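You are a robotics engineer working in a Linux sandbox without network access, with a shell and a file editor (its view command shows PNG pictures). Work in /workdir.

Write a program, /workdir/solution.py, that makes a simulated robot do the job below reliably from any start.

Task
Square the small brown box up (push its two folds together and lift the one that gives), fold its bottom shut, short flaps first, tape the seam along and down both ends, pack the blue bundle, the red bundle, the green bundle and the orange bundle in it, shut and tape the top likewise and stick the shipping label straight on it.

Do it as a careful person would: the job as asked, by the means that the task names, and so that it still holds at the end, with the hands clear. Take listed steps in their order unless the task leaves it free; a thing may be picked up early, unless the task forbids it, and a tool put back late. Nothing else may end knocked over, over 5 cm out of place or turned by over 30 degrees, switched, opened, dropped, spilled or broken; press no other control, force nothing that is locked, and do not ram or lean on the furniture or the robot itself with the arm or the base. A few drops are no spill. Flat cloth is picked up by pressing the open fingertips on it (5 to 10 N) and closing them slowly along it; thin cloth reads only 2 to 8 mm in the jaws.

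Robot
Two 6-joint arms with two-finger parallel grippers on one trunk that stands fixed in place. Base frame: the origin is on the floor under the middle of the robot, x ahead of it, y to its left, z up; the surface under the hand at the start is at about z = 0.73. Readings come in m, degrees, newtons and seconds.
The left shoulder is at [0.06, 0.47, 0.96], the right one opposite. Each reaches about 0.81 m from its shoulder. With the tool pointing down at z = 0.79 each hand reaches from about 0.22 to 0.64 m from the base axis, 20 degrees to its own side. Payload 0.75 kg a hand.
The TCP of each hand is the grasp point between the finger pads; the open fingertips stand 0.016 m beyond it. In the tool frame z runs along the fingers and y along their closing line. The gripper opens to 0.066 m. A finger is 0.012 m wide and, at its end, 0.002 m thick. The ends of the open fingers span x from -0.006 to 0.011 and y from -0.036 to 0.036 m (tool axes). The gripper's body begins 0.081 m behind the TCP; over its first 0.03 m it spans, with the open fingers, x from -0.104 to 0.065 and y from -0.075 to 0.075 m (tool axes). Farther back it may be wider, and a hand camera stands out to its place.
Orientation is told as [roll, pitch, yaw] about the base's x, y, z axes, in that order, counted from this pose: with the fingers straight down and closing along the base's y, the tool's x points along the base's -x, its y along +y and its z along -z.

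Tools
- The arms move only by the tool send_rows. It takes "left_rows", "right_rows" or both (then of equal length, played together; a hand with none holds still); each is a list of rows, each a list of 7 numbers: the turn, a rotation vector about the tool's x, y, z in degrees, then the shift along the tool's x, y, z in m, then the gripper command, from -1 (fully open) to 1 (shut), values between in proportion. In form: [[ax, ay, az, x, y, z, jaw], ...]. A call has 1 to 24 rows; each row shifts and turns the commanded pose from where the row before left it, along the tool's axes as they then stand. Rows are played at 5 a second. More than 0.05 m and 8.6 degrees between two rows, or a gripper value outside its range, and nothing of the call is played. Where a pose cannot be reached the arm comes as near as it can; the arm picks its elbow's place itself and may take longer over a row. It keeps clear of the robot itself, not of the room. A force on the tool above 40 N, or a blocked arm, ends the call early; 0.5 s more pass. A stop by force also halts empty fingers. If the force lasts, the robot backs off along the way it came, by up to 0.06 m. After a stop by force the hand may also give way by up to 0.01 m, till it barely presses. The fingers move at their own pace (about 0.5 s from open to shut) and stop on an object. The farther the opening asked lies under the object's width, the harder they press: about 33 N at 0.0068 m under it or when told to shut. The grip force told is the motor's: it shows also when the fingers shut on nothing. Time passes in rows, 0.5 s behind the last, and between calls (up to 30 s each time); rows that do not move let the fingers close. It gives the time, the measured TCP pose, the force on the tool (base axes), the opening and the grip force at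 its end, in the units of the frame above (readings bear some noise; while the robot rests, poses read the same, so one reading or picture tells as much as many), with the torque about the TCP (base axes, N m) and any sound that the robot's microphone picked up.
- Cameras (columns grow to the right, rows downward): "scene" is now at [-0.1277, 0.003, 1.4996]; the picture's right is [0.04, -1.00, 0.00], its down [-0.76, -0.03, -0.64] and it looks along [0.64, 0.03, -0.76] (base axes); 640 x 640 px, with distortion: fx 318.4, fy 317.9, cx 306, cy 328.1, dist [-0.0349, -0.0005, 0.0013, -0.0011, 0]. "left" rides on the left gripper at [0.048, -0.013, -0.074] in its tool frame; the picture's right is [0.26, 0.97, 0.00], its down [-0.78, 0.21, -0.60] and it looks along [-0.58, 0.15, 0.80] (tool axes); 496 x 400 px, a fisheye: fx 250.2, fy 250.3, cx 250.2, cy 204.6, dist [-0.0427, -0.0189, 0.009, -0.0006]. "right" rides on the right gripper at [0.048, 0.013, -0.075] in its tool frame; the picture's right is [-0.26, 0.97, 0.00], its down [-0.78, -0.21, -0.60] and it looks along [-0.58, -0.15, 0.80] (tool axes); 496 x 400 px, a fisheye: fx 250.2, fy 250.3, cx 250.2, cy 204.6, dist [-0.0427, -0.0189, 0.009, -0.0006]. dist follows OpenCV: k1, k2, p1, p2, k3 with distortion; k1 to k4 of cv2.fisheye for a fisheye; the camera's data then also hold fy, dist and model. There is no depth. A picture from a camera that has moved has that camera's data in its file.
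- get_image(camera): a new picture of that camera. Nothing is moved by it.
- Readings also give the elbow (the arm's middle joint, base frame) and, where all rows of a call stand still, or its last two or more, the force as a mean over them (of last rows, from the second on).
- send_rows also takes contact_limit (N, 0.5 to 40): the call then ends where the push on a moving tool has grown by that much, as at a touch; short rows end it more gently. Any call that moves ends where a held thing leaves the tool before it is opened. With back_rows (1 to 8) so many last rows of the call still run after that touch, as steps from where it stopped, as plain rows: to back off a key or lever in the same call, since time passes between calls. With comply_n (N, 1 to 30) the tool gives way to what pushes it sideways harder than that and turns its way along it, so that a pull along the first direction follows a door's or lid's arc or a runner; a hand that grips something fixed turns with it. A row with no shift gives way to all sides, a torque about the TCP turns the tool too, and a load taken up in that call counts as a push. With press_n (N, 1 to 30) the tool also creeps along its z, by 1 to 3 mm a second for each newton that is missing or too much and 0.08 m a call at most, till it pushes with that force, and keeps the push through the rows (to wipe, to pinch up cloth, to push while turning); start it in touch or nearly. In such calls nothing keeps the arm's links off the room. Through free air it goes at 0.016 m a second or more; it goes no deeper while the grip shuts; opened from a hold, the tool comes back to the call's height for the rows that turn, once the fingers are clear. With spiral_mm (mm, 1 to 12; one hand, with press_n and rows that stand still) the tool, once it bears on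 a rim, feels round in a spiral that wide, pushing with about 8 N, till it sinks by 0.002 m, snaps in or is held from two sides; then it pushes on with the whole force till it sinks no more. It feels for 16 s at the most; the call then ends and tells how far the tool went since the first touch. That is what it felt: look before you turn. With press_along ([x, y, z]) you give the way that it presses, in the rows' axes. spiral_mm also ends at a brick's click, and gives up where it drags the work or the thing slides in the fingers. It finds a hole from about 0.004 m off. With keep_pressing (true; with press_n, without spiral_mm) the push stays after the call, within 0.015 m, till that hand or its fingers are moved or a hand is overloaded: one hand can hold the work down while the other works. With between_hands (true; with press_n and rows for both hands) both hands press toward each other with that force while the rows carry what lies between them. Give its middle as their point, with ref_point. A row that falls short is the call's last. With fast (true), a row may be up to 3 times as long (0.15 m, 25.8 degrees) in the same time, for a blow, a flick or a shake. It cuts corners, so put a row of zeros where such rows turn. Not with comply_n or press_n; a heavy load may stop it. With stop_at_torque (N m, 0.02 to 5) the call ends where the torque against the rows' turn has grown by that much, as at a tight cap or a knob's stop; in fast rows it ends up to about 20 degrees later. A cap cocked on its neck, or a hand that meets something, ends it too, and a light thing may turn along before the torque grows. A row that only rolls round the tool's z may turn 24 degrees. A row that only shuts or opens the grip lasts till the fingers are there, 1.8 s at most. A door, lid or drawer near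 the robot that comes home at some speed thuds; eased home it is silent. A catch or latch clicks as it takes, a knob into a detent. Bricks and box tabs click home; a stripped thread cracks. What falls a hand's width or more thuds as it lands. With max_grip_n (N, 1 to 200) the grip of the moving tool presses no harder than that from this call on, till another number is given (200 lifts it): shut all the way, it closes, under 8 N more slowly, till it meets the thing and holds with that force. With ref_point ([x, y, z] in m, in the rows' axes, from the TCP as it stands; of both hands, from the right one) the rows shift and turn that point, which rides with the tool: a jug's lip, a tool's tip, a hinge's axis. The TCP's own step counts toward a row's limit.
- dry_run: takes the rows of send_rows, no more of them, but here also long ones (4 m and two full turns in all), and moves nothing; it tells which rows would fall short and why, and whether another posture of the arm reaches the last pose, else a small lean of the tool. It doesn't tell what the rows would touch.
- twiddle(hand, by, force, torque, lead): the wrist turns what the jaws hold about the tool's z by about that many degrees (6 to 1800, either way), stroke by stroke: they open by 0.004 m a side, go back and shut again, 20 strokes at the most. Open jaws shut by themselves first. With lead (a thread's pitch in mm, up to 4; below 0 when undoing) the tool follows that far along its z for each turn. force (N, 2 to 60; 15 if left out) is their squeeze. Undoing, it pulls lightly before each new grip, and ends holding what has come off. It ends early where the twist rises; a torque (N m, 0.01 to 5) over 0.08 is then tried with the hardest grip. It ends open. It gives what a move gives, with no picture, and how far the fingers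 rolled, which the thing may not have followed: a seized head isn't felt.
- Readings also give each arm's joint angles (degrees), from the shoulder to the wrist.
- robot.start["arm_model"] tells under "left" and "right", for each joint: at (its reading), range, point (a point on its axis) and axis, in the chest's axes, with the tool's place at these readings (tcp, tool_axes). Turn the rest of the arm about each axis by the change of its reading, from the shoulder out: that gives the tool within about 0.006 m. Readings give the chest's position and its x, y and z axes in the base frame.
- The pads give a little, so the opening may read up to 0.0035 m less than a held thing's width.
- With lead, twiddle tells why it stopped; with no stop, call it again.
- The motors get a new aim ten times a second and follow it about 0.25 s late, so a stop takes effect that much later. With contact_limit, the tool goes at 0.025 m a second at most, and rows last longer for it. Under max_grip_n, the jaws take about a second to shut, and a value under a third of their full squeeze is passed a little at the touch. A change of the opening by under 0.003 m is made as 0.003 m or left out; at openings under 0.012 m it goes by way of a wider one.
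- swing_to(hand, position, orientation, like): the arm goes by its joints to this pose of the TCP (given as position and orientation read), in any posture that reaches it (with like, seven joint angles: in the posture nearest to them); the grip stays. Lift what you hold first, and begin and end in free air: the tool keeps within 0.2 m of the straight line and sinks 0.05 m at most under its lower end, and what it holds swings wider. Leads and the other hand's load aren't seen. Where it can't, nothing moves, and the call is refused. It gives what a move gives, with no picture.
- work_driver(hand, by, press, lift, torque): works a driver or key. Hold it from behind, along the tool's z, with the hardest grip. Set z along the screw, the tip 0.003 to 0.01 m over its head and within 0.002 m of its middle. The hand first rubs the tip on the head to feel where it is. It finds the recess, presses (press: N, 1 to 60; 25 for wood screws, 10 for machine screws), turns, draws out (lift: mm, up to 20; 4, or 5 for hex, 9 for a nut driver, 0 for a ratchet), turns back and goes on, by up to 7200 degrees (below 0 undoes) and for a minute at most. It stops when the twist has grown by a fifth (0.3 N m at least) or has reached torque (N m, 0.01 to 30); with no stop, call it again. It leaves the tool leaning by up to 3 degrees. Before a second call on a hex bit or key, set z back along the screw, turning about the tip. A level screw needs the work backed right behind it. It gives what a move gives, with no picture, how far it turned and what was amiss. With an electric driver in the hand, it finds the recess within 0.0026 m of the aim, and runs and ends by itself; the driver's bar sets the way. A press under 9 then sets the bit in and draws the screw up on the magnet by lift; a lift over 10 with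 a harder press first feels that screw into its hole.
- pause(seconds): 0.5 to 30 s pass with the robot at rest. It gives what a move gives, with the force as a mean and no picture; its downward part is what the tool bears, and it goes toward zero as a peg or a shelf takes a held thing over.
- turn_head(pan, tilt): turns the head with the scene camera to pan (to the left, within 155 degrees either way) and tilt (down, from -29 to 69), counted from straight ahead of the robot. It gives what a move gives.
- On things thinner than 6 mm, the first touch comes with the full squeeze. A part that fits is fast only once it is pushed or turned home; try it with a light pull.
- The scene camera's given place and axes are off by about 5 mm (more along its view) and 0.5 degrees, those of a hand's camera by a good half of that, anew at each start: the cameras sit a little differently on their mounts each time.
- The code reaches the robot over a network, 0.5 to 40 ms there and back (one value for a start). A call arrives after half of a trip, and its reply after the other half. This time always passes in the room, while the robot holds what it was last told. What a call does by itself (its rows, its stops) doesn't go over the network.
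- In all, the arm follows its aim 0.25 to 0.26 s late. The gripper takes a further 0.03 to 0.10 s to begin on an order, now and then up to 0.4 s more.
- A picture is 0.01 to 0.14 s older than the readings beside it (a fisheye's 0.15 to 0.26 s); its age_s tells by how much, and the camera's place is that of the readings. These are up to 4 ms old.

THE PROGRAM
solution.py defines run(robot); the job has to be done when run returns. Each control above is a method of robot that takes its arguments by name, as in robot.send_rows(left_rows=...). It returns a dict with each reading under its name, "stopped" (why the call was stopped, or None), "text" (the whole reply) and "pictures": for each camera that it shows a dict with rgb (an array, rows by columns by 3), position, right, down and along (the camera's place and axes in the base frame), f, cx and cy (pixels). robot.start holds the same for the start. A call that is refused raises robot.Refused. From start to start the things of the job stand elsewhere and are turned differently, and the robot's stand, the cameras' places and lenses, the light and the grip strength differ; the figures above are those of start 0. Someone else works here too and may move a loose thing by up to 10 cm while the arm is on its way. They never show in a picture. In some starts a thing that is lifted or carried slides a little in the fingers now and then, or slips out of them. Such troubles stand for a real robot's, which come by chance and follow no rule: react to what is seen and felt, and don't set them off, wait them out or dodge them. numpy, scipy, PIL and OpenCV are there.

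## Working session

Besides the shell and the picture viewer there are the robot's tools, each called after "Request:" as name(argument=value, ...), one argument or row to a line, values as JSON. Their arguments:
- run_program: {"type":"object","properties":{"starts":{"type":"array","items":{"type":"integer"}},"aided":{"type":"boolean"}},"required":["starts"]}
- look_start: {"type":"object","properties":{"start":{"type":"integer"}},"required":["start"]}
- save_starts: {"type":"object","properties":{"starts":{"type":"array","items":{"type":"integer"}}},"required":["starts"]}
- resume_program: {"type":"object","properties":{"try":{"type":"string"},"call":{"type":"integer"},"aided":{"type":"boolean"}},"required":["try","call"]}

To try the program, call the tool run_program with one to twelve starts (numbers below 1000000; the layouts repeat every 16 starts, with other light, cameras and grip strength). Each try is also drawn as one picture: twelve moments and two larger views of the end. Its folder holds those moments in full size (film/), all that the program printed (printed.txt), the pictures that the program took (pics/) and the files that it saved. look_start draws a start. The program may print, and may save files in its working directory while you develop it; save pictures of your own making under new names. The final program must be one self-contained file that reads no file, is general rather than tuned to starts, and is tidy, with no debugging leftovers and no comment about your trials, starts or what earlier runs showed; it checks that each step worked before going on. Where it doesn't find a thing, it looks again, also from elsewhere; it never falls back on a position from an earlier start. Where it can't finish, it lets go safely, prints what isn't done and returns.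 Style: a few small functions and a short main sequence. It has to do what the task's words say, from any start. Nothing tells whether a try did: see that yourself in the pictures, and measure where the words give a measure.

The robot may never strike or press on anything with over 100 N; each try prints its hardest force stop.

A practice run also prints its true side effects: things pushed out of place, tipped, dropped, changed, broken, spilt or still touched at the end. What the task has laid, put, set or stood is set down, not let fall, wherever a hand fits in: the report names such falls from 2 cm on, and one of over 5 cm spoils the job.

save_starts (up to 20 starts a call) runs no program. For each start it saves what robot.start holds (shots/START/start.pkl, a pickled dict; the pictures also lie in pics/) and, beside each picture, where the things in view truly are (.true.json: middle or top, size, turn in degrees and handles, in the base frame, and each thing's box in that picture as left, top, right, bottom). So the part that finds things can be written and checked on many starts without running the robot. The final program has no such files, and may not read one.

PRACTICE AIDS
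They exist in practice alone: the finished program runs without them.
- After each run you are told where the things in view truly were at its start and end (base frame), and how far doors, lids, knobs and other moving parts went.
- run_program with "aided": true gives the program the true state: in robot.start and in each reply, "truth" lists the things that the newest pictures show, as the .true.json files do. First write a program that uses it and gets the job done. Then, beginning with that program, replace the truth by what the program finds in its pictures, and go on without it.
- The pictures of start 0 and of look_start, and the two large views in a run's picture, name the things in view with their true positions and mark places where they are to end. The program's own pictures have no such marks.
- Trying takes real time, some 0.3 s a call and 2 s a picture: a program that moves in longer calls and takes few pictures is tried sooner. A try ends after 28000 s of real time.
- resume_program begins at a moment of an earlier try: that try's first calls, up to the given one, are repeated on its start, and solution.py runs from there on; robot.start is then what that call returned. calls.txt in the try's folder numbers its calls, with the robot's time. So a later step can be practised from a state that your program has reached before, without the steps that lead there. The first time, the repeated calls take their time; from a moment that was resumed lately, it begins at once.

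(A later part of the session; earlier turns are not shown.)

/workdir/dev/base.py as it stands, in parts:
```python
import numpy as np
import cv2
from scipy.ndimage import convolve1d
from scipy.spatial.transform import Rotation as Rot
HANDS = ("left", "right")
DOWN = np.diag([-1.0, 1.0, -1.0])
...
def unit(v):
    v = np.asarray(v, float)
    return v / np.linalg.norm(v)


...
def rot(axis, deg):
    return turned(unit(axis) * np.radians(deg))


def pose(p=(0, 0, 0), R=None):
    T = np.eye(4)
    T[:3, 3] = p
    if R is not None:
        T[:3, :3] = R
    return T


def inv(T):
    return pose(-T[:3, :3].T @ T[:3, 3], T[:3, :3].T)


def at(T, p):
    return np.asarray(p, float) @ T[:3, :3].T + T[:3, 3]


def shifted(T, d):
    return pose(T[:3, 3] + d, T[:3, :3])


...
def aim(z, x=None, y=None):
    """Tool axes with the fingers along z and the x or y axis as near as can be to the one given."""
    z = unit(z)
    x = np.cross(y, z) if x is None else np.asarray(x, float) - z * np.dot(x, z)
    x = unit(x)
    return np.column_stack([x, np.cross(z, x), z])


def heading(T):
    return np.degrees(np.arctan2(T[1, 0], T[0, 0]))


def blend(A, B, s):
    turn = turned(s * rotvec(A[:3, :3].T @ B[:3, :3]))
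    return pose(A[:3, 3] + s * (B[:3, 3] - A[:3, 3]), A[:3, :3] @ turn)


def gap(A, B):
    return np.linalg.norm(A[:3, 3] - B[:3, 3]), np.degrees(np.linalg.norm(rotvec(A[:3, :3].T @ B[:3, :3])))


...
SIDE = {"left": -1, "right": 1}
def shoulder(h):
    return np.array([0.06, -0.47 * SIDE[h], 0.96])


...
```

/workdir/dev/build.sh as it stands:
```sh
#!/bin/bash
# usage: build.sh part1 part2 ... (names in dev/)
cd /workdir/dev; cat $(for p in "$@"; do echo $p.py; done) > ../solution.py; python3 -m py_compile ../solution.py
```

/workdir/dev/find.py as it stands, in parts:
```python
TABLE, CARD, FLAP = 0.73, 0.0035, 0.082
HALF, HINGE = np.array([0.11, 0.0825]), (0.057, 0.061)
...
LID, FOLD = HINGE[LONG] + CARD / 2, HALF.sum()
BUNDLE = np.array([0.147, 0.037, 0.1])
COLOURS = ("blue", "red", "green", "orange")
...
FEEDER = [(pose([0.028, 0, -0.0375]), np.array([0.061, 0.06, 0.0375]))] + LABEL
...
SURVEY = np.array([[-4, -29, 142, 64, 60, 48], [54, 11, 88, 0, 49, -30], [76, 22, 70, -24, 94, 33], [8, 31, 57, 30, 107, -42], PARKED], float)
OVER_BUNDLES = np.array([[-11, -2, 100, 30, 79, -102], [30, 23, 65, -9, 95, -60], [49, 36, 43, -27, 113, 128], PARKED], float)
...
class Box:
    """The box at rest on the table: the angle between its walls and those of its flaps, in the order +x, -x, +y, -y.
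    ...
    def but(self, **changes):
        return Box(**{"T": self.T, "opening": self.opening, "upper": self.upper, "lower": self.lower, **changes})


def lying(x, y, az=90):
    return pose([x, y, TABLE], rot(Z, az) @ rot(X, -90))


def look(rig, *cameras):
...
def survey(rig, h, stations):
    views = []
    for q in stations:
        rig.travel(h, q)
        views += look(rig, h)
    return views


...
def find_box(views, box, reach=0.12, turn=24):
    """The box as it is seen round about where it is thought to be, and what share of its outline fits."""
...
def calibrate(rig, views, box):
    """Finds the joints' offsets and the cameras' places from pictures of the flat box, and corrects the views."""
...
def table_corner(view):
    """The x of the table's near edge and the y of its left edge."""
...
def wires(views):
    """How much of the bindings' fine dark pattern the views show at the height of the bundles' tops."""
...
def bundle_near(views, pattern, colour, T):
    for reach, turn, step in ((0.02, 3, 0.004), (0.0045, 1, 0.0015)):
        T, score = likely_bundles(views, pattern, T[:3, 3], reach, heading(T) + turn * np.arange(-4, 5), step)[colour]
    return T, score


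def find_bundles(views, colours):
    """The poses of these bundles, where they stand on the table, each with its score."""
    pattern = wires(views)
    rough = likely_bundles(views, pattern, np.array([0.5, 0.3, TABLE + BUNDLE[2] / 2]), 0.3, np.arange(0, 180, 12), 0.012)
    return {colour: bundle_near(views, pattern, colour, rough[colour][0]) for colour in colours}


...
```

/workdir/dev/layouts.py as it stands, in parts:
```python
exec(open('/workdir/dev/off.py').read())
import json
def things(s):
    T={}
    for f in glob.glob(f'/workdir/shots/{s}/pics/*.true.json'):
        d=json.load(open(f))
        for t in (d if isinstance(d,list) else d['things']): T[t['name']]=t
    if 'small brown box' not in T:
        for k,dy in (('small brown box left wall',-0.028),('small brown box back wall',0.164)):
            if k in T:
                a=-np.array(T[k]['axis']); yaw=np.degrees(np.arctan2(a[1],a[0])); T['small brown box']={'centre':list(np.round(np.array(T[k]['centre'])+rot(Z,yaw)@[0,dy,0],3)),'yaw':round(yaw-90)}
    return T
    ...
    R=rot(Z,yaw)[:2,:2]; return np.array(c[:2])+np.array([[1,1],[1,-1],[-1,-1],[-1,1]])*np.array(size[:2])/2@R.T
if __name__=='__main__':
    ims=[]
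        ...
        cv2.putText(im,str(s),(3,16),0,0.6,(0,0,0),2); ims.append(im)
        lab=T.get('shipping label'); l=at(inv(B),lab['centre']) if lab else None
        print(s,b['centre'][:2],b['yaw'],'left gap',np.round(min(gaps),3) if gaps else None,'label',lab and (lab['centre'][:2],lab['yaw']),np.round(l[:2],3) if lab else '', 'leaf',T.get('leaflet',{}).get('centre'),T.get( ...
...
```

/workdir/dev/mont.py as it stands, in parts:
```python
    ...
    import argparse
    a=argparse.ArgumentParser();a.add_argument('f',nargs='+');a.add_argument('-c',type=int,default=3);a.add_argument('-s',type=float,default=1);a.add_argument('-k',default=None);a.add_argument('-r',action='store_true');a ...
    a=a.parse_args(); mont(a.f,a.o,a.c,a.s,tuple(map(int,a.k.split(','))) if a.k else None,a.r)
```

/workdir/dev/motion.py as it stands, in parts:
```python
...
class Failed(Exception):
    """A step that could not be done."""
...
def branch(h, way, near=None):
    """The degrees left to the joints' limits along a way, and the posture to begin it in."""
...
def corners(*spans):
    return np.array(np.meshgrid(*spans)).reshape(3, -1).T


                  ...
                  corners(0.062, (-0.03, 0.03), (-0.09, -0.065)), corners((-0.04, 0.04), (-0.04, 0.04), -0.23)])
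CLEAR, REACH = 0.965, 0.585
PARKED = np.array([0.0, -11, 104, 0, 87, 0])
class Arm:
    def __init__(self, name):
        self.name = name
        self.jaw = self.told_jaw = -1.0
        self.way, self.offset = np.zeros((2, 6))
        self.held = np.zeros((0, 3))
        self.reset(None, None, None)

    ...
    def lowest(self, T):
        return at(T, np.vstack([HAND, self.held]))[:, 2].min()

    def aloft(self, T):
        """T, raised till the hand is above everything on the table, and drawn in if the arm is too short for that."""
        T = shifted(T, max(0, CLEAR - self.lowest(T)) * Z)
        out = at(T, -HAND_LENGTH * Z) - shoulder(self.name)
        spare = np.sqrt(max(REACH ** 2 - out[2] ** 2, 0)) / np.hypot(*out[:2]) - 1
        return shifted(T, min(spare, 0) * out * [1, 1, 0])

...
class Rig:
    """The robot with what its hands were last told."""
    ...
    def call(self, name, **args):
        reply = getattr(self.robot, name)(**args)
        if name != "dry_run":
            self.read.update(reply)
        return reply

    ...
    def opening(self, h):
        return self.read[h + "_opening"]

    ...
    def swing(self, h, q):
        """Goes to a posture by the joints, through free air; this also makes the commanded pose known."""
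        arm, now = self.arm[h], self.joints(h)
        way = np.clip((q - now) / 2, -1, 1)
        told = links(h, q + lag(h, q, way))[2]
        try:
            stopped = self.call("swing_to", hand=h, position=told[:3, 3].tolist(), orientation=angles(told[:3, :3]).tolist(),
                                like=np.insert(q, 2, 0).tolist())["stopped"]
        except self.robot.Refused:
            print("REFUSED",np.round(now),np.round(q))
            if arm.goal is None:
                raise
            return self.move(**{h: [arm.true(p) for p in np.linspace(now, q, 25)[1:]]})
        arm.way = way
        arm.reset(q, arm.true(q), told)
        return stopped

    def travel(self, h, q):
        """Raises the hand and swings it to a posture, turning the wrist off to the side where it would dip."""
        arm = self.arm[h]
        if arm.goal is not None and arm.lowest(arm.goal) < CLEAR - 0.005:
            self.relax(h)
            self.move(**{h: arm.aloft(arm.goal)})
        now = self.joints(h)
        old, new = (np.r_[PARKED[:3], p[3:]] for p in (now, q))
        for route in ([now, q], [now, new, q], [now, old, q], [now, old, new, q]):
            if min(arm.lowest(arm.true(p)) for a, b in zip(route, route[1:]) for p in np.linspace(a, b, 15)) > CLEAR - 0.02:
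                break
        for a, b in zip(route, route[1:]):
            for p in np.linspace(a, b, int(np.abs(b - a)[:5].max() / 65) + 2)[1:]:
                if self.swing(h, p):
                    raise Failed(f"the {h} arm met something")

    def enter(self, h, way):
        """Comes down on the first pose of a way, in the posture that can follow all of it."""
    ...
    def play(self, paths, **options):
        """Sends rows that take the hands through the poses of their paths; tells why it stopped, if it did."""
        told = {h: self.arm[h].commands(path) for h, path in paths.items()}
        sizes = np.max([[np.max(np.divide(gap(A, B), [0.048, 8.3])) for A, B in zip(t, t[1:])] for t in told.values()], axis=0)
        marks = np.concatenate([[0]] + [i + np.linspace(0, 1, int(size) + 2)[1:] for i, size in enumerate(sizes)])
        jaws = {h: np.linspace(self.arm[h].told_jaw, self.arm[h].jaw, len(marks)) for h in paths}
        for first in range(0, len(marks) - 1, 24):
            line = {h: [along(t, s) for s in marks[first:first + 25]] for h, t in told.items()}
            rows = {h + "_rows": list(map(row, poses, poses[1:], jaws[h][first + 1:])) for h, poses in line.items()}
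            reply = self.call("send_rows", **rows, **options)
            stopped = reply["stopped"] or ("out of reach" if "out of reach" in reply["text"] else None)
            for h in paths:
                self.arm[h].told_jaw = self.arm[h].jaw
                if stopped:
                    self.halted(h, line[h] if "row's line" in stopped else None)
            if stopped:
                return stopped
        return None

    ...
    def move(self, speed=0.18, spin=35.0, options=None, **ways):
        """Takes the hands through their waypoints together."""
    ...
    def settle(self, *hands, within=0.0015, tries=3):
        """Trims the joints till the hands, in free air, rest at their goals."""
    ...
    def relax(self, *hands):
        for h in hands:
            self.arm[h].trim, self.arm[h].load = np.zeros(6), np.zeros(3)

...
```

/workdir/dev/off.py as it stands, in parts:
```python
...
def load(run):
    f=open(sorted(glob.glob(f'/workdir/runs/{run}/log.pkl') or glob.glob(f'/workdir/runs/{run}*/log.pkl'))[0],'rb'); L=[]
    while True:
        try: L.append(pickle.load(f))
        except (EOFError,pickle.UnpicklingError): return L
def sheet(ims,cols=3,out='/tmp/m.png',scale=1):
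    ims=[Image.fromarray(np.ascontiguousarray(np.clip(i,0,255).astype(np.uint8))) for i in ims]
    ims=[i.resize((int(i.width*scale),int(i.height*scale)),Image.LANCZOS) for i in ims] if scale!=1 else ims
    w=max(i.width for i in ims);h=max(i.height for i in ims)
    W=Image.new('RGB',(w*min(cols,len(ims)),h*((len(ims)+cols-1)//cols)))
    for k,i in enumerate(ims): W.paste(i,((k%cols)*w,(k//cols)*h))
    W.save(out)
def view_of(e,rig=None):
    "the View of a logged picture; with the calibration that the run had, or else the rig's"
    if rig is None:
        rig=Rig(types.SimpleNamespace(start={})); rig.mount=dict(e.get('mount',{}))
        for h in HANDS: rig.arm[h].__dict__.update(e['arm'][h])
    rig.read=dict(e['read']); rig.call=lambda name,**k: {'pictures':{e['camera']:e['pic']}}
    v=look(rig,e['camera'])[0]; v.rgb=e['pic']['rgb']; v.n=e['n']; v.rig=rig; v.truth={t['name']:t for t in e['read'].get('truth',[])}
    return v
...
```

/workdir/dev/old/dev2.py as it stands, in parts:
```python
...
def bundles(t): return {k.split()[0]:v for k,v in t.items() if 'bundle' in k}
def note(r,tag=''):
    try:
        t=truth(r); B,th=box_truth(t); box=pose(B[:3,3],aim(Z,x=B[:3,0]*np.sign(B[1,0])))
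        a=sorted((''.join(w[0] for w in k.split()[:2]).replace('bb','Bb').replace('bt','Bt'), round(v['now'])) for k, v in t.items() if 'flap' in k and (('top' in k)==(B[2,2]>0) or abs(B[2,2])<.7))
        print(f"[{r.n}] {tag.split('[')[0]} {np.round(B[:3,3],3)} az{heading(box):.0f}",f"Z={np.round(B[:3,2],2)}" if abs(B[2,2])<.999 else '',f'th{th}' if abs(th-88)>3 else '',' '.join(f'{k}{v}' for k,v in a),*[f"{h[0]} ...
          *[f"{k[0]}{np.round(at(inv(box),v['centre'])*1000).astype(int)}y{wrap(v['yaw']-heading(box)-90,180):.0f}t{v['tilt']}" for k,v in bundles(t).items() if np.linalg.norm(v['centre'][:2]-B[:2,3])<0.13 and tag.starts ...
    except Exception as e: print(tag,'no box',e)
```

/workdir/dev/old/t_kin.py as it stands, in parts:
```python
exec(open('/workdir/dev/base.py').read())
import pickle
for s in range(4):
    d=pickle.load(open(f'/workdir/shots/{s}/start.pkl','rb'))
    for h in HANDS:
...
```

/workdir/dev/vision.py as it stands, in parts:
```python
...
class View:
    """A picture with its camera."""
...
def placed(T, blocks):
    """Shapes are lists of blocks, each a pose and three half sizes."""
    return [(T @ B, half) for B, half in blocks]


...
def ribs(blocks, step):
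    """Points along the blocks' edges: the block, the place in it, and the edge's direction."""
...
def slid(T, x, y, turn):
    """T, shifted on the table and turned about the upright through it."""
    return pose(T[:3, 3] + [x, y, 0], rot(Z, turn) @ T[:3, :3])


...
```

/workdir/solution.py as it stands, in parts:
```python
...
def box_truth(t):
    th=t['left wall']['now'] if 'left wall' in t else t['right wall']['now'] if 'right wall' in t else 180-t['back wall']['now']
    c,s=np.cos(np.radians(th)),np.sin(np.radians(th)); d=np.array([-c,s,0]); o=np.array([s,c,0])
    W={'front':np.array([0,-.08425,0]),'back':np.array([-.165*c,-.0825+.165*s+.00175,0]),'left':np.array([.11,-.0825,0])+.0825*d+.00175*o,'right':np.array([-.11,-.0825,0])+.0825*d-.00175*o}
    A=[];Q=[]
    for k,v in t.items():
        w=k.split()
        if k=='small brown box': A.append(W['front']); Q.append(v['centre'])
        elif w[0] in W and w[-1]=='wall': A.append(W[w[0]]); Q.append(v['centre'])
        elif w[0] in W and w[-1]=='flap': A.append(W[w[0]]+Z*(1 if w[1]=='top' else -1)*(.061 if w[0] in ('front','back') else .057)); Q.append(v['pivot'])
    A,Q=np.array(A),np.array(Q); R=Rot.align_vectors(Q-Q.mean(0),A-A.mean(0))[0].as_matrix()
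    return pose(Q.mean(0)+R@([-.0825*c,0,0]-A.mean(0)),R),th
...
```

```bash
cd /workdir; python3 - <<'E'
s=open('dev/motion.py').read()
s=s.replace("CLEAR, REACH = 0.965, 0.585","REACH = 0.585")
s=s.replace("        self.held = np.zeros((0, 3))\n","        self.held, self.clear = np.zeros((0, 3)), 0.965\n")
s=s.replace("max(0, CLEAR - self.lowest(T))","max(0, self.clear - self.lowest(T))").replace("arm.lowest(arm.goal) < CLEAR - 0.005","arm.lowest(arm.goal) < arm.clear - 0.005").replace("> CLEAR - 0.02","> arm.clear - 0.02")
s=s.replace('            print("REFUSED",np.round(now),np.round(q))\n','')
open('dev/motion.py','w').write(s)
s=open('dev/base.py').read()
s=s.replace("import numpy as np\nimport cv2\n","from types import SimpleNamespace\n\nimport cv2\nimport numpy as np\n")
open('dev/base.py','w').write(s)
E
cat > dev/s1.py <<'E'


def tip(p, R, aside=0.0):
    """The tool with the end of its fingers at p; with aside, of the finger that stands so far along its y."""
    return pose(np.asarray(p, float) - R @ [0.003, aside, 0.016], R)


def leaning(toward, deg):
    """The fingers' direction when the hand leans this far from upright toward a level direction."""
    return -unit(toward) * np.sin(np.radians(deg)) - Z * np.cos(np.radians(deg))


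def jaw_for(opening):
    return float(np.clip(1 - opening / 0.033, -1, 1))


def near(A, B, shift, turn):
    return np.all(np.less(gap(A, B), [shift, turn]))


def easiest(h, ways, enough=10):
    """The first of these ways that leaves the arm's joints enough room, or else the roomiest."""
    tried = []
    for way in ways:
        tried.append((branch(h, way)[0], way))
        if tried[-1][0] >= enough:
            break
    return max(tried, key=lambda t: t[0])[1]


def park(rig, *hands):
    for h in hands or HANDS:
        rig.travel(h, PARKED)


def rise(rig, height, *hands):
    rig.relax(*hands)
    rig.move(speed=0.08, **{h: shifted(rig.goal(h), height * Z) for h in hands})


def seek(rig, h, what, finder):
    """What the finder sees in the scene picture or, failing that, in the pictures of a hand as well."""
    views = look(rig, "scene")
    found, share = finder(views)
    if share < 0.55:
        views = survey(rig, h, SURVEY)[::-1]
        views = look(rig, "scene") + views
        found, share = max((finder(views[i:] + views[:i]) for i in range(len(views))), key=lambda f: f[1])
    if share < 0.4:
        raise Failed(f"the {what} was not found")
    return found


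def locate(rig, seen, **changes):
    """Finds the box, which should have changed like this since it was last seen."""
    park(rig)
    seen.box = seek(rig, "left", "box", lambda views: find_box(views, seen.box.but(**changes)))
    for arm in rig.arm.values():
        arm.clear = max(0.965, rim(seen.box.blocks)[:, 2].max() + 0.03)
    return seen.box


def reach_for_box(rig, seen, planner):
    """Brings the hands to the beginning of their ways round the box; anew if it is moved meanwhile."""
    for _ in range(3):
        ways = planner(seen.box.T)
        for h, way in ways.items():
            rig.enter(h, way)
        rig.settle(*ways)
        box, share = find_box(look(rig, "scene"), seen.box)
        if share < 0.5 or near(box.T, seen.box.T, 0.008, 4):
            return ways
        locate(rig, seen)
    raise Failed("the box does not stay in its place")


def take_bearings(rig):
    """Calibrates arms and cameras on the flat box and finds the things of the job."""
    for h in HANDS:
        rig.swing(h, PARKED)
    rig.grip(left=-1, right=-1)
    rig.call("turn_head", pan=0, tilt=52)
    for _ in range(3):
        views = look(rig, "scene")
        box = find_box(views, Box(lying(0.43, -0.05), 2), 0.2, 42)[0]
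        views += survey(rig, "left", SURVEY) + survey(rig, "right", SURVEY)
        box = near(find_box(look(rig, "scene"), box)[0].T, box.T, 0.003, 1) and calibrate(rig, views, box)
        if box:
            seen = SimpleNamespace(box=box, table=table_corner(views[0]), bundles={})
            seen.label, seen.gun = seek(rig, "right", "label", find_label), seek(rig, "right", "tape gun", find_gun)
            survey_bundles(rig, seen, COLOURS, views[1:1 + len(SURVEY)])
            return seen
    raise Failed("the flat box was not found")


def survey_bundles(rig, seen, colours, views=()):
    views = [*views, *survey(rig, "left", OVER_BUNDLES), *look(rig, "scene")]
    found = find_bundles(views, colours)
    seen.bundles = {colour: T for colour, (T, score) in found.items()}


def rim(blocks):
    return spots(blocks, *ribs(blocks, 0.025)[:2])


def spacing(points, blocks):
    """The least level distance from the points to upright blocks; below naught inside of one."""
    least = np.inf
    for B, half in blocks:
        d = np.abs(at(inv(B), points)[..., :2]) - half[:2]
        least = np.minimum(least, (np.linalg.norm(np.maximum(d, 0), axis=-1) + np.minimum(d.max(axis=-1), 0)).min(axis=-1))
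    return least


def level(T):
    """An upright frame on the table under the box, with y along the box's x."""
    return pose([*T[:2, 3], TABLE], rot(Z, heading(T) - 90))


BUNDLE_GRIP = pose([-0.008, 0, 0.05], aim(leaning(X, 14), x=X))


def grasp_way(T):
    """The left hand's way down on a standing bundle; for a far one the hand leans toward its shoulder."""
    def way(turn, roll):
        B = slid(T, 0, 0, turn)
        G = B @ BUNDLE_GRIP
        G = pose(G[:3, 3], rot(B[:3, 0], roll * np.sign(B[:3, 1] @ (T[:3, 3] - shoulder("left")))) @ G[:3, :3])
        return [G @ pose([0, 0, -0.06]), G, shifted(G, 0.03 * Z)]
    turns = sorted((0, 180), key=lambda turn: slid(T, 0, 0, turn)[:3, 0] @ (T[:3, 3] - shoulder("left") + 0.2 * Y))
    return easiest("left", (way(turn, roll) for roll in (0, 8, 16, 24) for turn in turns))


def take_bundle(rig, seen, colour):
    """Grips a bundle from above."""
    for _ in range(4):
        rig.grip(left=jaw_for(0.06))
        rig.enter("left", grasp_way(seen.bundles[colour]))
        views = look(rig, "left", "scene")
        T, score = bundle_near(views, wires(views), colour, seen.bundles[colour])
        if near(T, seen.bundles[colour], 0.015, 8):
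            way = grasp_way(seen.bundles[colour])
            rig.move(left=way[0])
            rig.settle("left")
            rig.move(speed=0.06, left=way[1])
            rig.grip(left=1)
            if abs(rig.opening("left") - 0.036) < 0.005:
                return
            release(rig)
        survey_bundles(rig, seen, list(seen.bundles))
    raise Failed(f"the {colour} bundle could not be taken")


def release(rig):
    rig.grip(left=jaw_for(0.05))
    rig.relax("left")
    rig.arm["left"].held = np.zeros((0, 3))
    rig.move(speed=0.06, left=rig.goal("left") @ pose([0, 0, -0.04]))


def free_spot(seen, colour, kept_clear):
    """The nearest free place for a bundle, and how high it has to be lifted on the straight way there."""
    T, (front, left) = seen.bundles[colour], seen.table
    others = [(B, BUNDLE / 2) for name, B in seen.bundles.items() if name != colour]
    shifts, spots = corners(np.arange(0.28, 0.63, 0.01), np.arange(0.1, left - 0.03, 0.01), T[2, 3]) - T[:3, 3], []
    for turn in (0, 15, -15, 30, -30, 60, -60, 90):
        way = [rim([(slid(T, 0, 0, s * turn), BUNDLE * [0.5, 0.5, 0])]) + s * shifts[:, None] for s in np.linspace(0, 1, 6)]
        room = [spacing(points, others + [(level(seen.box.T), [0.143, FOLD])]) for points in way]
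        lifts = np.where(np.min(room, axis=0) < min(room[0][0] - 0.001, 0.012), 0.12, 0.008)
        lack = np.sum(np.maximum([0.032 - spacing(way[-1], others), 0.015 - room[-1], 0.003 - spacing(way[-1], kept_clear),
                                  front - 0.02 - way[-1][..., 0].min(axis=1), way[-1][..., 1].max(axis=1) - left - 0.02], 0), axis=0)
        cost = np.linalg.norm(shifts, axis=1) + abs(turn) / 1000 + 2 * lifts + 50 * lack
        spots.append((cost.min(), slid(T, *shifts[cost.argmin(), :2], turn), lifts[cost.argmin()]))
    return min(spots, key=lambda spot: spot[0])[1:]


def move_aside(rig, seen, colour, kept_clear):
    take_bundle(rig, seen, colour)
    T, (goal, lift) = seen.bundles[colour], free_spot(seen, colour, kept_clear)
    grip = inv(T) @ rig.goal("left")
    rig.arm["left"].load = 2.5 * Z
    rig.move(speed=0.08, left=[shifted(B, lift * Z) @ grip for B in (T, blend(T, goal, 0.5), goal)])
    rig.settle("left")
    rig.relax("left")
    rig.move(speed=0.05, left=goal @ grip)
    release(rig)
    seen.bundles[colour] = goal


HOOK = -0.025


def squaring_room(T):
    """The room that the flat box and the hands at its folds need."""
    return placed(level(T), [(pose(), [0.155, FOLD + 0.012]), (pose([0, 0.07, 0]), [0.095, FOLD + 0.06]), (pose([HOOK + 0.005, 0, 0]), [0.04, FOLD + 0.075])])


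def drag(rig, seen, goal):
    """Slides the flat box over the table under the fingertips."""
    def planner(T):
        holds = {h: tip([0, -0.1 * SIDE[h], 0.011], rot(X, 12 * SIDE[h]) @ DOWN) for h in HANDS}
        places = [shifted(level(T), 0.05 * Z)] + [blend(level(T), level(goal), s) for s in (0, 0.5, 1)]
        return {h: [P @ holds[h] for P in places] for h in HANDS}
    rig.grip(left=1, right=1)
    ways = reach_for_box(rig, seen, planner)
    for h, way in ways.items():
        rig.arm[h].load = -5 * Z
    rig.move(speed=0.05, **{h: way[1] for h, way in ways.items()})
    for h, way in ways.items():
        rig.arm[h].load = -5 * Z + 2 * unit(way[3][:3, 3] - way[1][:3, 3])
    rig.move(**{h: way[1] for h, way in ways.items()})
    rig.move(speed=0.05, spin=15, **{h: way[2:] for h, way in ways.items()})
    rise(rig, 0.05, *HANDS)


def make_room(rig, seen):
    """Sets bundles aside and slides the flat box till the hands have room at both folds."""
    for _ in range(5):
        feeder = rim(placed(seen.label, FEEDER))
        goal = next(T for T in (lying(0.4, y) for y in np.arange(-0.08, 0.3, 0.005)) if spacing(feeder, squaring_room(T)) > 0.008)
        room = squaring_room(goal) + [(pose([0.4, 0, 0]), [0.2, 0.17])]
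        for colour in sorted(seen.bundles, key=lambda colour: -seen.bundles[colour][1, 3]):
            if spacing(rim([(seen.bundles[colour], BUNDLE / 2)]), room) < 0:
                move_aside(rig, seen, colour, room)
        if near(level(locate(rig, seen).T), level(goal), 0.01, 2.5):
            return
        drag(rig, seen, goal)
    raise Failed("no room could be made round the box")


OPENING = ((2, 25, 28), (6, 25, 28), (11, 23, 28), (16, 21, 28), (22, 18, 28), (30, 14, 28), (40, 10, 28), (50, 7, 30), (60, 5, 34), (70, 4, 40), (80, 3, 43))


def at_folds(flat, angle, heights, roll, spare=0.0):
    """The left hand's shut tips against the fold that stays down, the right hand's outer pad on the one that rises."""
    c, s = 2 * HALF[1] * np.cos(np.radians([angle, min(angle, 80)])), 2 * HALF[1] * np.sin(np.radians(angle))
    return {"left": flat @ tip([HOOK, HALF[0] - HALF[1] + c[1] + spare, heights["left"]], rot(X, -roll) @ DOWN, -0.002),
            "right": flat @ tip([HOOK, c[1] - c[0] - FOLD - spare, heights["right"] + s], rot(X, 14) @ DOWN, -0.033)}


def lift_fold(rig, flat, heights, steps):
    for angle, force, roll in steps:
        goals = at_folds(flat, angle, heights, roll)
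        for h in HANDS:
            rig.arm[h].load = force * SIDE[h] * flat[:3, :3] @ rot(X, -0.4 * angle) @ Y
        rig.move(speed=0.03, **goals)


def square_up(rig, seen):
    """Pushes the folds together, lifts the one that gives and bends the box past square, so that it stays open."""
    for height in (0.0108, 0.0095, 0.012, 0.0085):
        rig.grip(left=1, right=-1)
        beside = lambda T, z: at_folds(level(T), 0, dict.fromkeys(HANDS, z), 28, 0.01)
        reach_for_box(rig, seen, lambda T: {h: [beside(T, z)[h] for z in (0.04, 0)] for h in HANDS})
        flat = level(seen.box.T)
        rig.move(speed=0.03, **beside(seen.box.T, -0.007))
        table = {h: rig.pose(h)[2, 3] - T[2, 3] for h, T in beside(seen.box.T, 0).items()}
        heights = {"left": table["left"] - 0.001, "right": table["right"] + height}
        rig.move(speed=0.03, **at_folds(flat, 0, heights, 28, 0.006))
        rig.settle("right", within=0.0007)
        rig.move(speed=0.02, **at_folds(flat, 0, heights, 28, -0.002))
        lift_fold(rig, flat, heights, ((0, 12, 28), (0, 25, 28)) + OPENING[:7])
        break
    lift_fold(rig, flat, heights, OPENING[7:])
    rig.relax(*HANDS)
    heights["right"] -= 0.021
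    rig.move(speed=0.03, right=at_folds(flat, 82, heights, 43)["right"])
    rig.move(speed=0.06, left=[shifted(rig.goal("left"), d) for d in (0.015 * Y + 0.004 * Z, 0.015 * Y + 0.17 * Z)])
    park(rig, "left")
    shear = [at_folds(flat, angle, heights, 43)["right"] for angle in range(90, 131, 10)]
    rig.move(speed=0.05, right=shear)
    rig.call("pause", seconds=10)
    rig.move(speed=0.05, right=shear[::-1])
    rise(rig, 0.05, "right")
    locate(rig, seen, T=shifted(seen.box.T, flat[:3, 1] * (2 * HALF[1] * np.cos(np.radians(80)) - HALF[1])), opening=85)
E
cat > dev/devtools.py <<'E'

import pickle, os, time, sys, builtins, glob, traceback
np.set_printoptions(precision=4, suppress=True, linewidth=200)
def print(*a):
    with open('out.txt', 'a') as f: builtins.print(*a, file=f)
_call, _play = Rig.call, Rig.play
def _dump(self):
    e = getattr(self, '_entry', None)
    if e is None: return
    e['arm'] = {h: dict(self.arm[h].__dict__) for h in HANDS}
    e['mount'] = dict(self.mount)
    with open('log.pkl', 'ab') as f: pickle.dump(e, f)
    self._entry = None
def _pack(seen):
    return None if seen is None else {k: (dict(BOX=1,T=v.T,opening=v.opening,upper=v.upper,lower=v.lower) if isinstance(v, Box) else v) for k, v in seen.__dict__.items()}
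def _unpack(d):
    return None if d is None else SimpleNamespace(**{k: (Box(v['T'],v['opening'],v['upper'],v['lower']) if isinstance(v, dict) and 'BOX' in v else v) for k, v in d.items()})
def _logged(self, name, **args):
    _dump(self)
    f, stack, seen = sys._getframe(1), [], None
    while f and f.f_code.co_name != 'run':
        stack.append(f.f_code.co_name); seen = f.f_locals.get('seen', seen); f = f.f_back
    try: reply = _call(self, name, **args)
    except self.robot.Refused as x:
        print('   REFUSED', getattr(self, 'n', 0), name, str(x)[:120]); raise
    self.n = getattr(self, 'n', 0) + 1
    e = dict(n=self.n, name=name, args=args, read={k: v for k, v in self.read.items() if k not in ('pictures', 'arm_model')}, stack=stack[::-1], seen=pickle.dumps(_pack(seen)))
    if name == 'get_image': e['pic'] = reply['pictures'][args['camera']]; e['camera'] = args['camera']
    self._entry = e
    where = '/'.join(stack[::-1][:3])
    if reply['stopped']: print('   STOP', self.n, where, reply['stopped'][:80])
    for l in reply.get('text', '').split('\n'):
        if 'heard' in l and not ('rip' in l and 'snap' not in l and 'thud' not in l): print('   SOUND', self.n, where, l[:60])
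        if 'out of reach' in l or 'leant' in l or 'slid' in l: print('   NOTE', self.n, where, l.replace('approached as far as the arm can','')[:130])
    if not ((reply['stopped'] or 'out of reach' in reply['text']) and name == 'send_rows'): _dump(self)
    return reply
def _played(self, *a, **k):
    out = _play(self, *a, **k); _dump(self); return out
Rig.call, Rig.play = _logged, _played
def resume(robot, run=None, n=None):
    "restores the state of the try that was resumed; finds the call by the robot's time if n is not given"
    r = Rig(robot); start = os.getcwd().split('_start')[-1]
    path = f'/workdir/runs/{run}_start{start}/log.pkl' if os.path.exists(f'/workdir/runs/{run}_start{start}/log.pkl') else glob.glob(f'/workdir/runs/{run}*/log.pkl')[0]
    f = open(path, 'rb')
    while True:
        e = pickle.load(f)
        with open('log.pkl', 'ab') as g: pickle.dump({k: v for k, v in e.items() if k != 'pic'}, g)
        if e['n'] == n: break
    for h in HANDS: r.arm[h].__dict__.update(e['arm'][h]); r.arm[h].told_jaw=r.arm[h].jaw; r.arm[h].lead=(r.arm[h].load,r.arm[h].trim)
    r.mount = e['mount']; r.n = n
    r.read = {**e['read'], **robot.start}
    print('RESUMED', n)
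    return r, _unpack(pickle.loads(e['seen']))
def guarded(f):
    def run(robot):
        try: f(robot)
        except Exception: print(''.join(traceback.format_exc().split('\n')[-8:])[-600:])
    return run
E
cat > dev/trace.py <<'E'
# trace.py RUN [from [to]] [-f step] : true state per call
exec(open('/workdir/dev/off.py').read())
import sys, argparse
def box_truth(t):
    th=t['left wall']['now'] if 'left wall' in t else t['right wall']['now'] if 'right wall' in t else 180-t['back wall']['now']
    c,s=np.cos(np.radians(th)),np.sin(np.radians(th)); d=np.array([-c,s,0]); o=np.array([s,c,0])
    W={'front':np.array([0,-.08425,0]),'back':np.array([-.165*c,-.0825+.165*s+.00175,0]),'left':np.array([.11,-.0825,0])+.0825*d+.00175*o,'right':np.array([-.11,-.0825,0])+.0825*d-.00175*o}
    A=[];Q=[]
    for k,v in t.items():
        w=k.split()
        if k=='small brown box': A.append(W['front']); Q.append(v['centre'])
        elif w[0] in W and w[-1]=='wall': A.append(W[w[0]]); Q.append(v['centre'])
        elif w[0] in W and w[-1]=='flap': A.append(W[w[0]]+Z*(1 if w[1]=='top' else -1)*(.061 if w[0] in ('front','back') else .057)); Q.append(v['pivot'])
    A,Q=np.array(A),np.array(Q); R=Rot.align_vectors(Q-Q.mean(0),A-A.mean(0))[0].as_matrix()
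    return pose(Q.mean(0)+R@([-.0825*c,-.0825+.0825*s,0]-A.mean(0)),R),th
def truth_of(e): return {t['name'].replace('small brown box ',''):t for t in e['read'].get('truth',[])}
def hand(e,h):
    r=Rig(types.SimpleNamespace(start=e['read'])); r.arm[h].__dict__.update(e['arm'][h]); return r.pose(h), r.goal(h)
mm=lambda v: ' '.join(f'{x*1000:.0f}' for x in v)
def state(e,things=''):
    t=truth_of(e); out=''
    try:
        B,th=box_truth(t); up=abs(B[2,2])
        fl=sorted((k[0] if k[0]!='b' else 'b',round(v['now'])) for k,v in t.items() if 'flap' in k and (('top' in k)==(B[2,2]>0) if up>.7 else abs(v['now'])>3 and v['now']<80))
        out=f"box[{mm(B[:3,3])}] az{heading(B):.0f}"+(f" tilt{np.degrees(np.arccos(min(1,up))):.0f}" if .02<up<.9995 else '')+(f" roll{np.degrees(np.arcsin(B[2,0])):.0f}" if abs(B[2,0])>.02 else '')+f" th{th:.0f} "+' '.join(f'{k}{v}' for k,v in fl if v)
    except Exception as x: B=None
    for h in HANDS:
        if h+'_rows' in e['args'] or e['args'].get('hand')==h:
            P,G=hand(e,h); out+=f" {h[0].upper()}[{mm(P[:3,3]-G[:3,3])}]"
            if 'F' in things: out+=f"F{np.round(e['read'][h+'_contact_force']).astype(int)}"
            if 'o' in things: out+=f"o{e['read'][h+'_opening']*1000:.0f}"
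            if 'q' in things: out+=f"q{np.round(e['arm'][h]['q']).astype(int)}"
    for k,v in t.items():
        if ('b' in things and 'bundle' in k) or ('g' in things and 'gun' in k) or ('l' in things and k=='shipping label'):
            out+=f" {k.split()[0][:2]}[{mm(v['centre'])}]y{v['yaw']:.0f}"+(f"t{v['tilt']}" if v['tilt'] else '')
    return out
if __name__=='__main__':
    a=argparse.ArgumentParser(); a.add_argument('run'); a.add_argument('lo',type=int,nargs='?',default=0); a.add_argument('hi',type=int,nargs='?',default=10**6)
    a.add_argument('-f',default=None); a.add_argument('-t',default=''); a.add_argument('-s',action='store_true'); a.add_argument('-d',type=int,default=2); a=a.parse_args()
    for d in sorted(glob.glob(f'/workdir/runs/{a.run}')) or sorted(glob.glob(f'/workdir/runs/{a.run}_*')):
        L=load(d.split('/')[-1]); print('==',d.split('/')[-1],len(L),'calls',L[-1]['read']['time_s'],'s')
        for i,e in enumerate(L):
            if not a.lo<=e['n']<=a.hi or (a.f and not any(f in e['stack'] for f in a.f.split(','))): continue
            if a.s:
                if i+1<len(L) and L[i+1]['stack'][:a.d]==e['stack'][:a.d]: continue
                if len(e['stack'])>=a.d and e['stack'][a.d-1] in ('call','look','grip','park','rise','move','settle','swing','survey','seek','enter','travel') and i+1<len(L): continue
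            elif e['name']!='send_rows' or 'travel' in e['stack'] or 'grip' in e['stack'] and 'o' not in a.t: continue
            print(e['n'],'/'.join(s for s in e['stack'][:max(a.d,3) if not a.s else a.d] if s not in ('call','play','move')),state(e,a.t))
E
cat > dev/t1.py <<'E'
@guarded
def run(robot):
    rig = Rig(robot)
    seen = take_bearings(rig)
    print(seen.table)
    make_room(rig, seen)
    square_up(rig, seen)
    print(seen.box.T[:3,3], seen.box.opening)
    rig.call('pause', seconds=10); locate(rig, seen)
E
dev/build.sh base motion vision find s1 devtools t1; python3 - <<'E'
exec(open('/workdir/dev/off.py').read()); exec(open('/workdir/dev/s1.py').read())
exec(open('/workdir/dev/layouts.py').read().split("if __name__")[0])
ims=[]
for s in range(16):
    T={**things(s+16),**things(s)}; tb=T['small brown box']; c=at(pose(tb['centre'],rot(Z,tb['yaw']+180)),[-.0825,0,0])
    v=View('scene',pickle.load(open(f'shots/{s}/start.pkl','rb'))['pictures']['scene'])
    lab=T['shipping label']
    seen=SimpleNamespace(box=Box(lying(c[0],c[1],tb['yaw']+180),2),table=table_corner(v),bundles={k:pose(T[k+' bundle']['centre'],rot(Z,T[k+' bundle']['yaw'])) for k in COLOURS if k+' bundle' in T},label=pose(lab['centre'],rot(Z,lab['yaw']+90)))
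    im=np.full((250,440,3),255,np.uint8); f=lambda p: np.round(np.stack([250-p[:,1]*330,290-p[:,0]*330],1)).astype(np.int32)
    def draw(blocks,col):
        for B,h in blocks: cv2.polylines(im,[f(at(B,np.array([[1,1,0],[1,-1,0],[-1,-1,0],[-1,1,0]])*[h[0],h[1],0]))],True,col,1)
    t0=time.time(); feeder = rim(placed(seen.label, FEEDER))
    goal = next(T for T in (lying(0.4, y) for y in np.arange(-0.08, 0.3, 0.005)) if spacing(feeder, squaring_room(T)) > 0.008)
    room = squaring_room(goal) + [(pose([0.4, 0, 0]), [0.2, 0.17])]
    draw(room[:3],(200,200,200)); draw([(level(seen.box.T),[.143,FOLD])],(160,100,0)); draw(placed(seen.label,FEEDER),(0,0,0)); draw([(pose([seen.table[0]+.3,seen.table[1]-.6,0]),[.3,.6])],(0,200,200))
    moved=[]
    for colour in sorted(seen.bundles, key=lambda colour: -seen.bundles[colour][1, 3]):
        draw([(seen.bundles[colour],BUNDLE/2)],(190,190,255))
        if spacing(rim([(seen.bundles[colour], BUNDLE / 2)]), room) < 0:
            g,l=free_spot(seen,colour,room); moved.append(f"{colour[0]}{gap(g,seen.bundles[colour])[0]*100:.0f}"+('^' if l>.1 else '')); seen.bundles[colour]=g
    for k,B in seen.bundles.items(): draw([(B,BUNDLE/2)],{'blue':(0,0,255),'red':(255,0,0),'green':(0,160,0),'orange':(255,140,0)}[k])
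    cv2.putText(im,str(s)+' '+' '.join(moved),(3,16),0,0.6,(0,0,0),2); ims.append(im); print(s,np.round(seen.table,2),round(goal[1,3],3),moved,round(time.time()-t0,1),[round(branch('left',grasp_way(B))[0]) for B in seen.bundles.values()])
sheet(ims,4)
E
```

```text
0 [0.24 0.46] -0.055 ['r4', 'b4', 'o11'] 1.9 [33, 48, 19, 22]
1 [0.25 0.51] -0.065 ['b2', 'r8', 'g12'] 2.1 [38, 48, 39, 22]
2 [0.24 0.5 ] -0.065 ['r3', 'b5'] 1.4 [43, 53, 28, 11]
3 [0.25 0.54] 0.075 ['r16', 'g13', 'b24'] 2.3 [40, 39, 36, 18]
4 [0.25 0.49] -0.015 ['r15', 'b6'] 1.3 [35, 50, 25, 16]
5 [0.25 0.55] 0.01 ['r5', 'b3', 'g7'] 2.5 [34, 52, 35, 14]
6 [0.25 0.55] -0.015 ['b3', 'r5', 'g7'] 2.4 [28, 52, 39, 21]
7 [0.25 0.49] -0.035 ['b3', 'r13', 'g3'] 2.0 [39, 53, 26, 9]
8 [0.25 0.45] -0.08 ['b5', 'r13', 'g8'] 1.8 [44, 47, 25, 18]
9 [0.25 0.44] -0.08 ['o2', 'b22^', 'g21'] 1.8 [41, 47, 26, 10]
10 [0.29 0.45] -0.08 ['b3', 'r16^'] 1.2 [55, 16, 30, 6]
11 [0.24 0.6 ] 0.06 ['b1', 'g2', 'r11'] 2.7 [35, 56, 36, 16]
12 [0.29 0.51] -0.045 ['b3', 'r6'] 1.5 [47, 45, 22, 12]
13 [0.25 0.5 ] -0.035 ['b2', 'g3'] 1.4 [38, 56, 22, 14]
14 [0.25 0.45] -0.08 ['b4', 'r11', 'g6'] 1.8 [41, 47, 33, 17]
15 [0.25 0.5 ] -0.065 ['g1', 'r6'] 1.5 [42, 47, 43, 29]
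```

View /tmp/m.png

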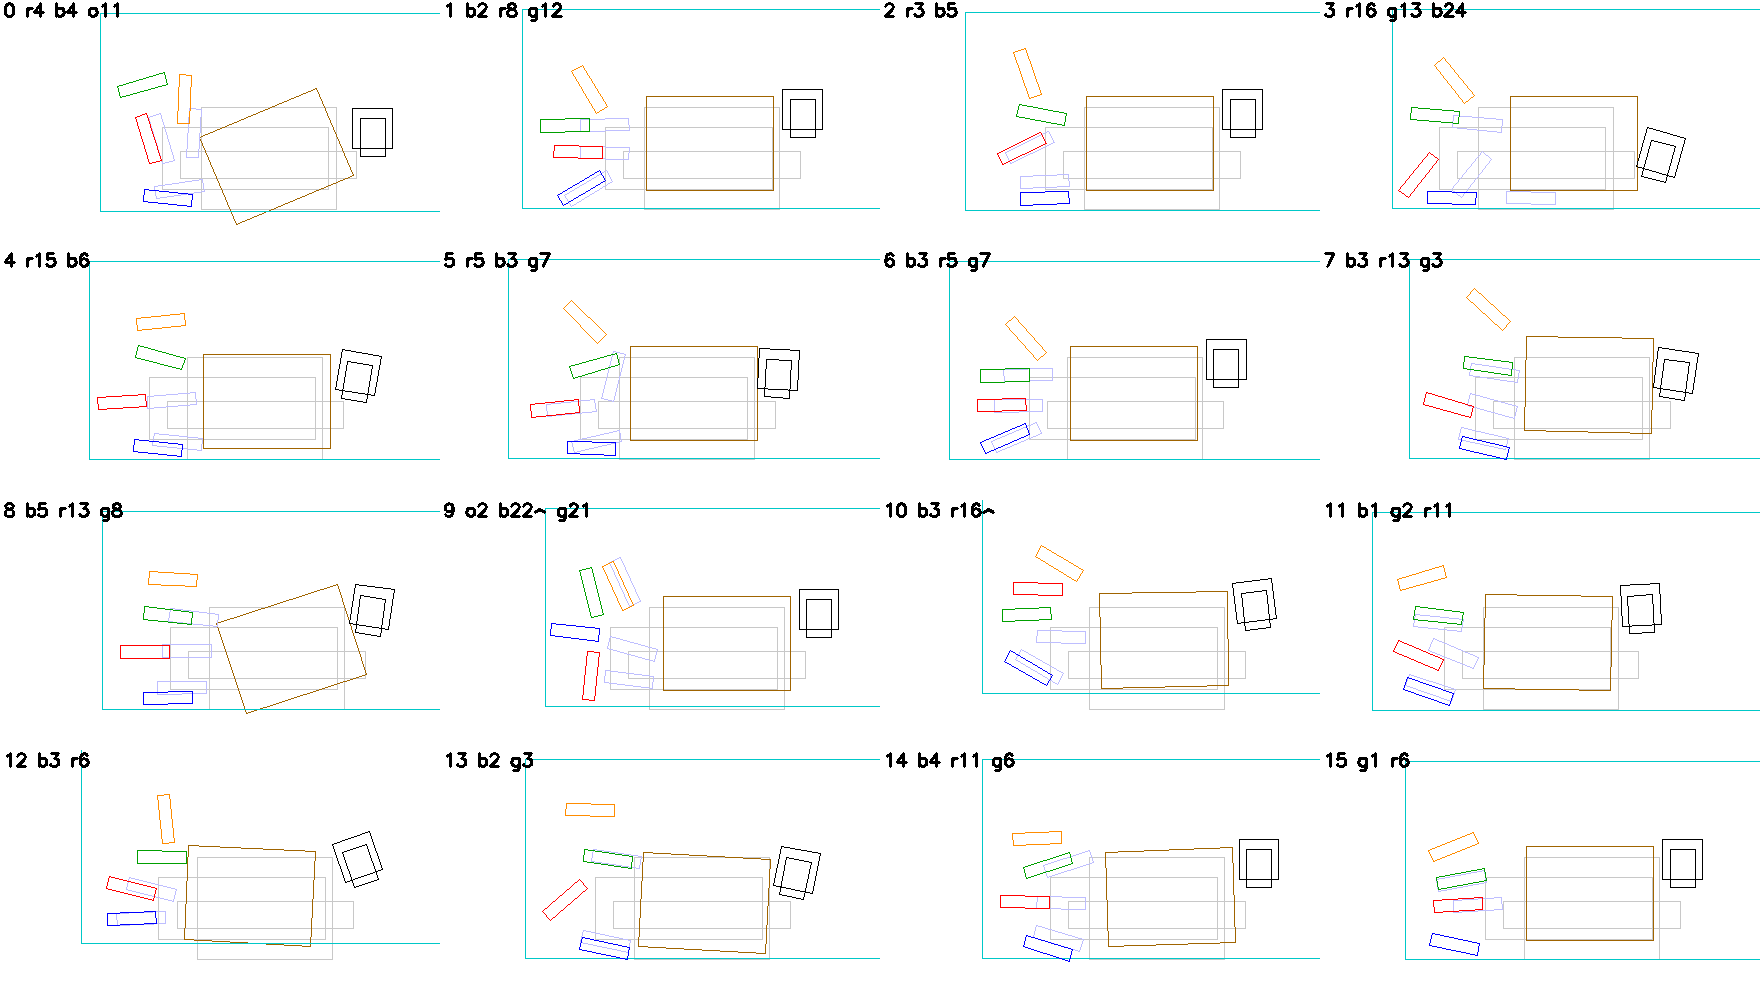

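```bash
cd /workdir; python3 - <<'E'
s=open('dev/s1.py').read()
s=s.replace("""    return placed(level(T), [(pose(), [0.155, FOLD + 0.012]), (pose([0, 0.07, 0]), [0.095, FOLD + 0.06]), (pose([HOOK + 0.005, 0, 0]), [0.04, FOLD + 0.075])])""",
"""    return placed(level(T), [(pose(), [0.155, FOLD + 0.012]), (pose([0, FOLD, 0]), [0.095, 0.09]), (pose([HOOK + 0.005, 0.03, 0]), [0.04, FOLD + 0.105])])""")
open('dev/s1.py','w').write(s)
E
dev/build.sh base motion vision find s1 devtools t1
```

```text
(no output)
```

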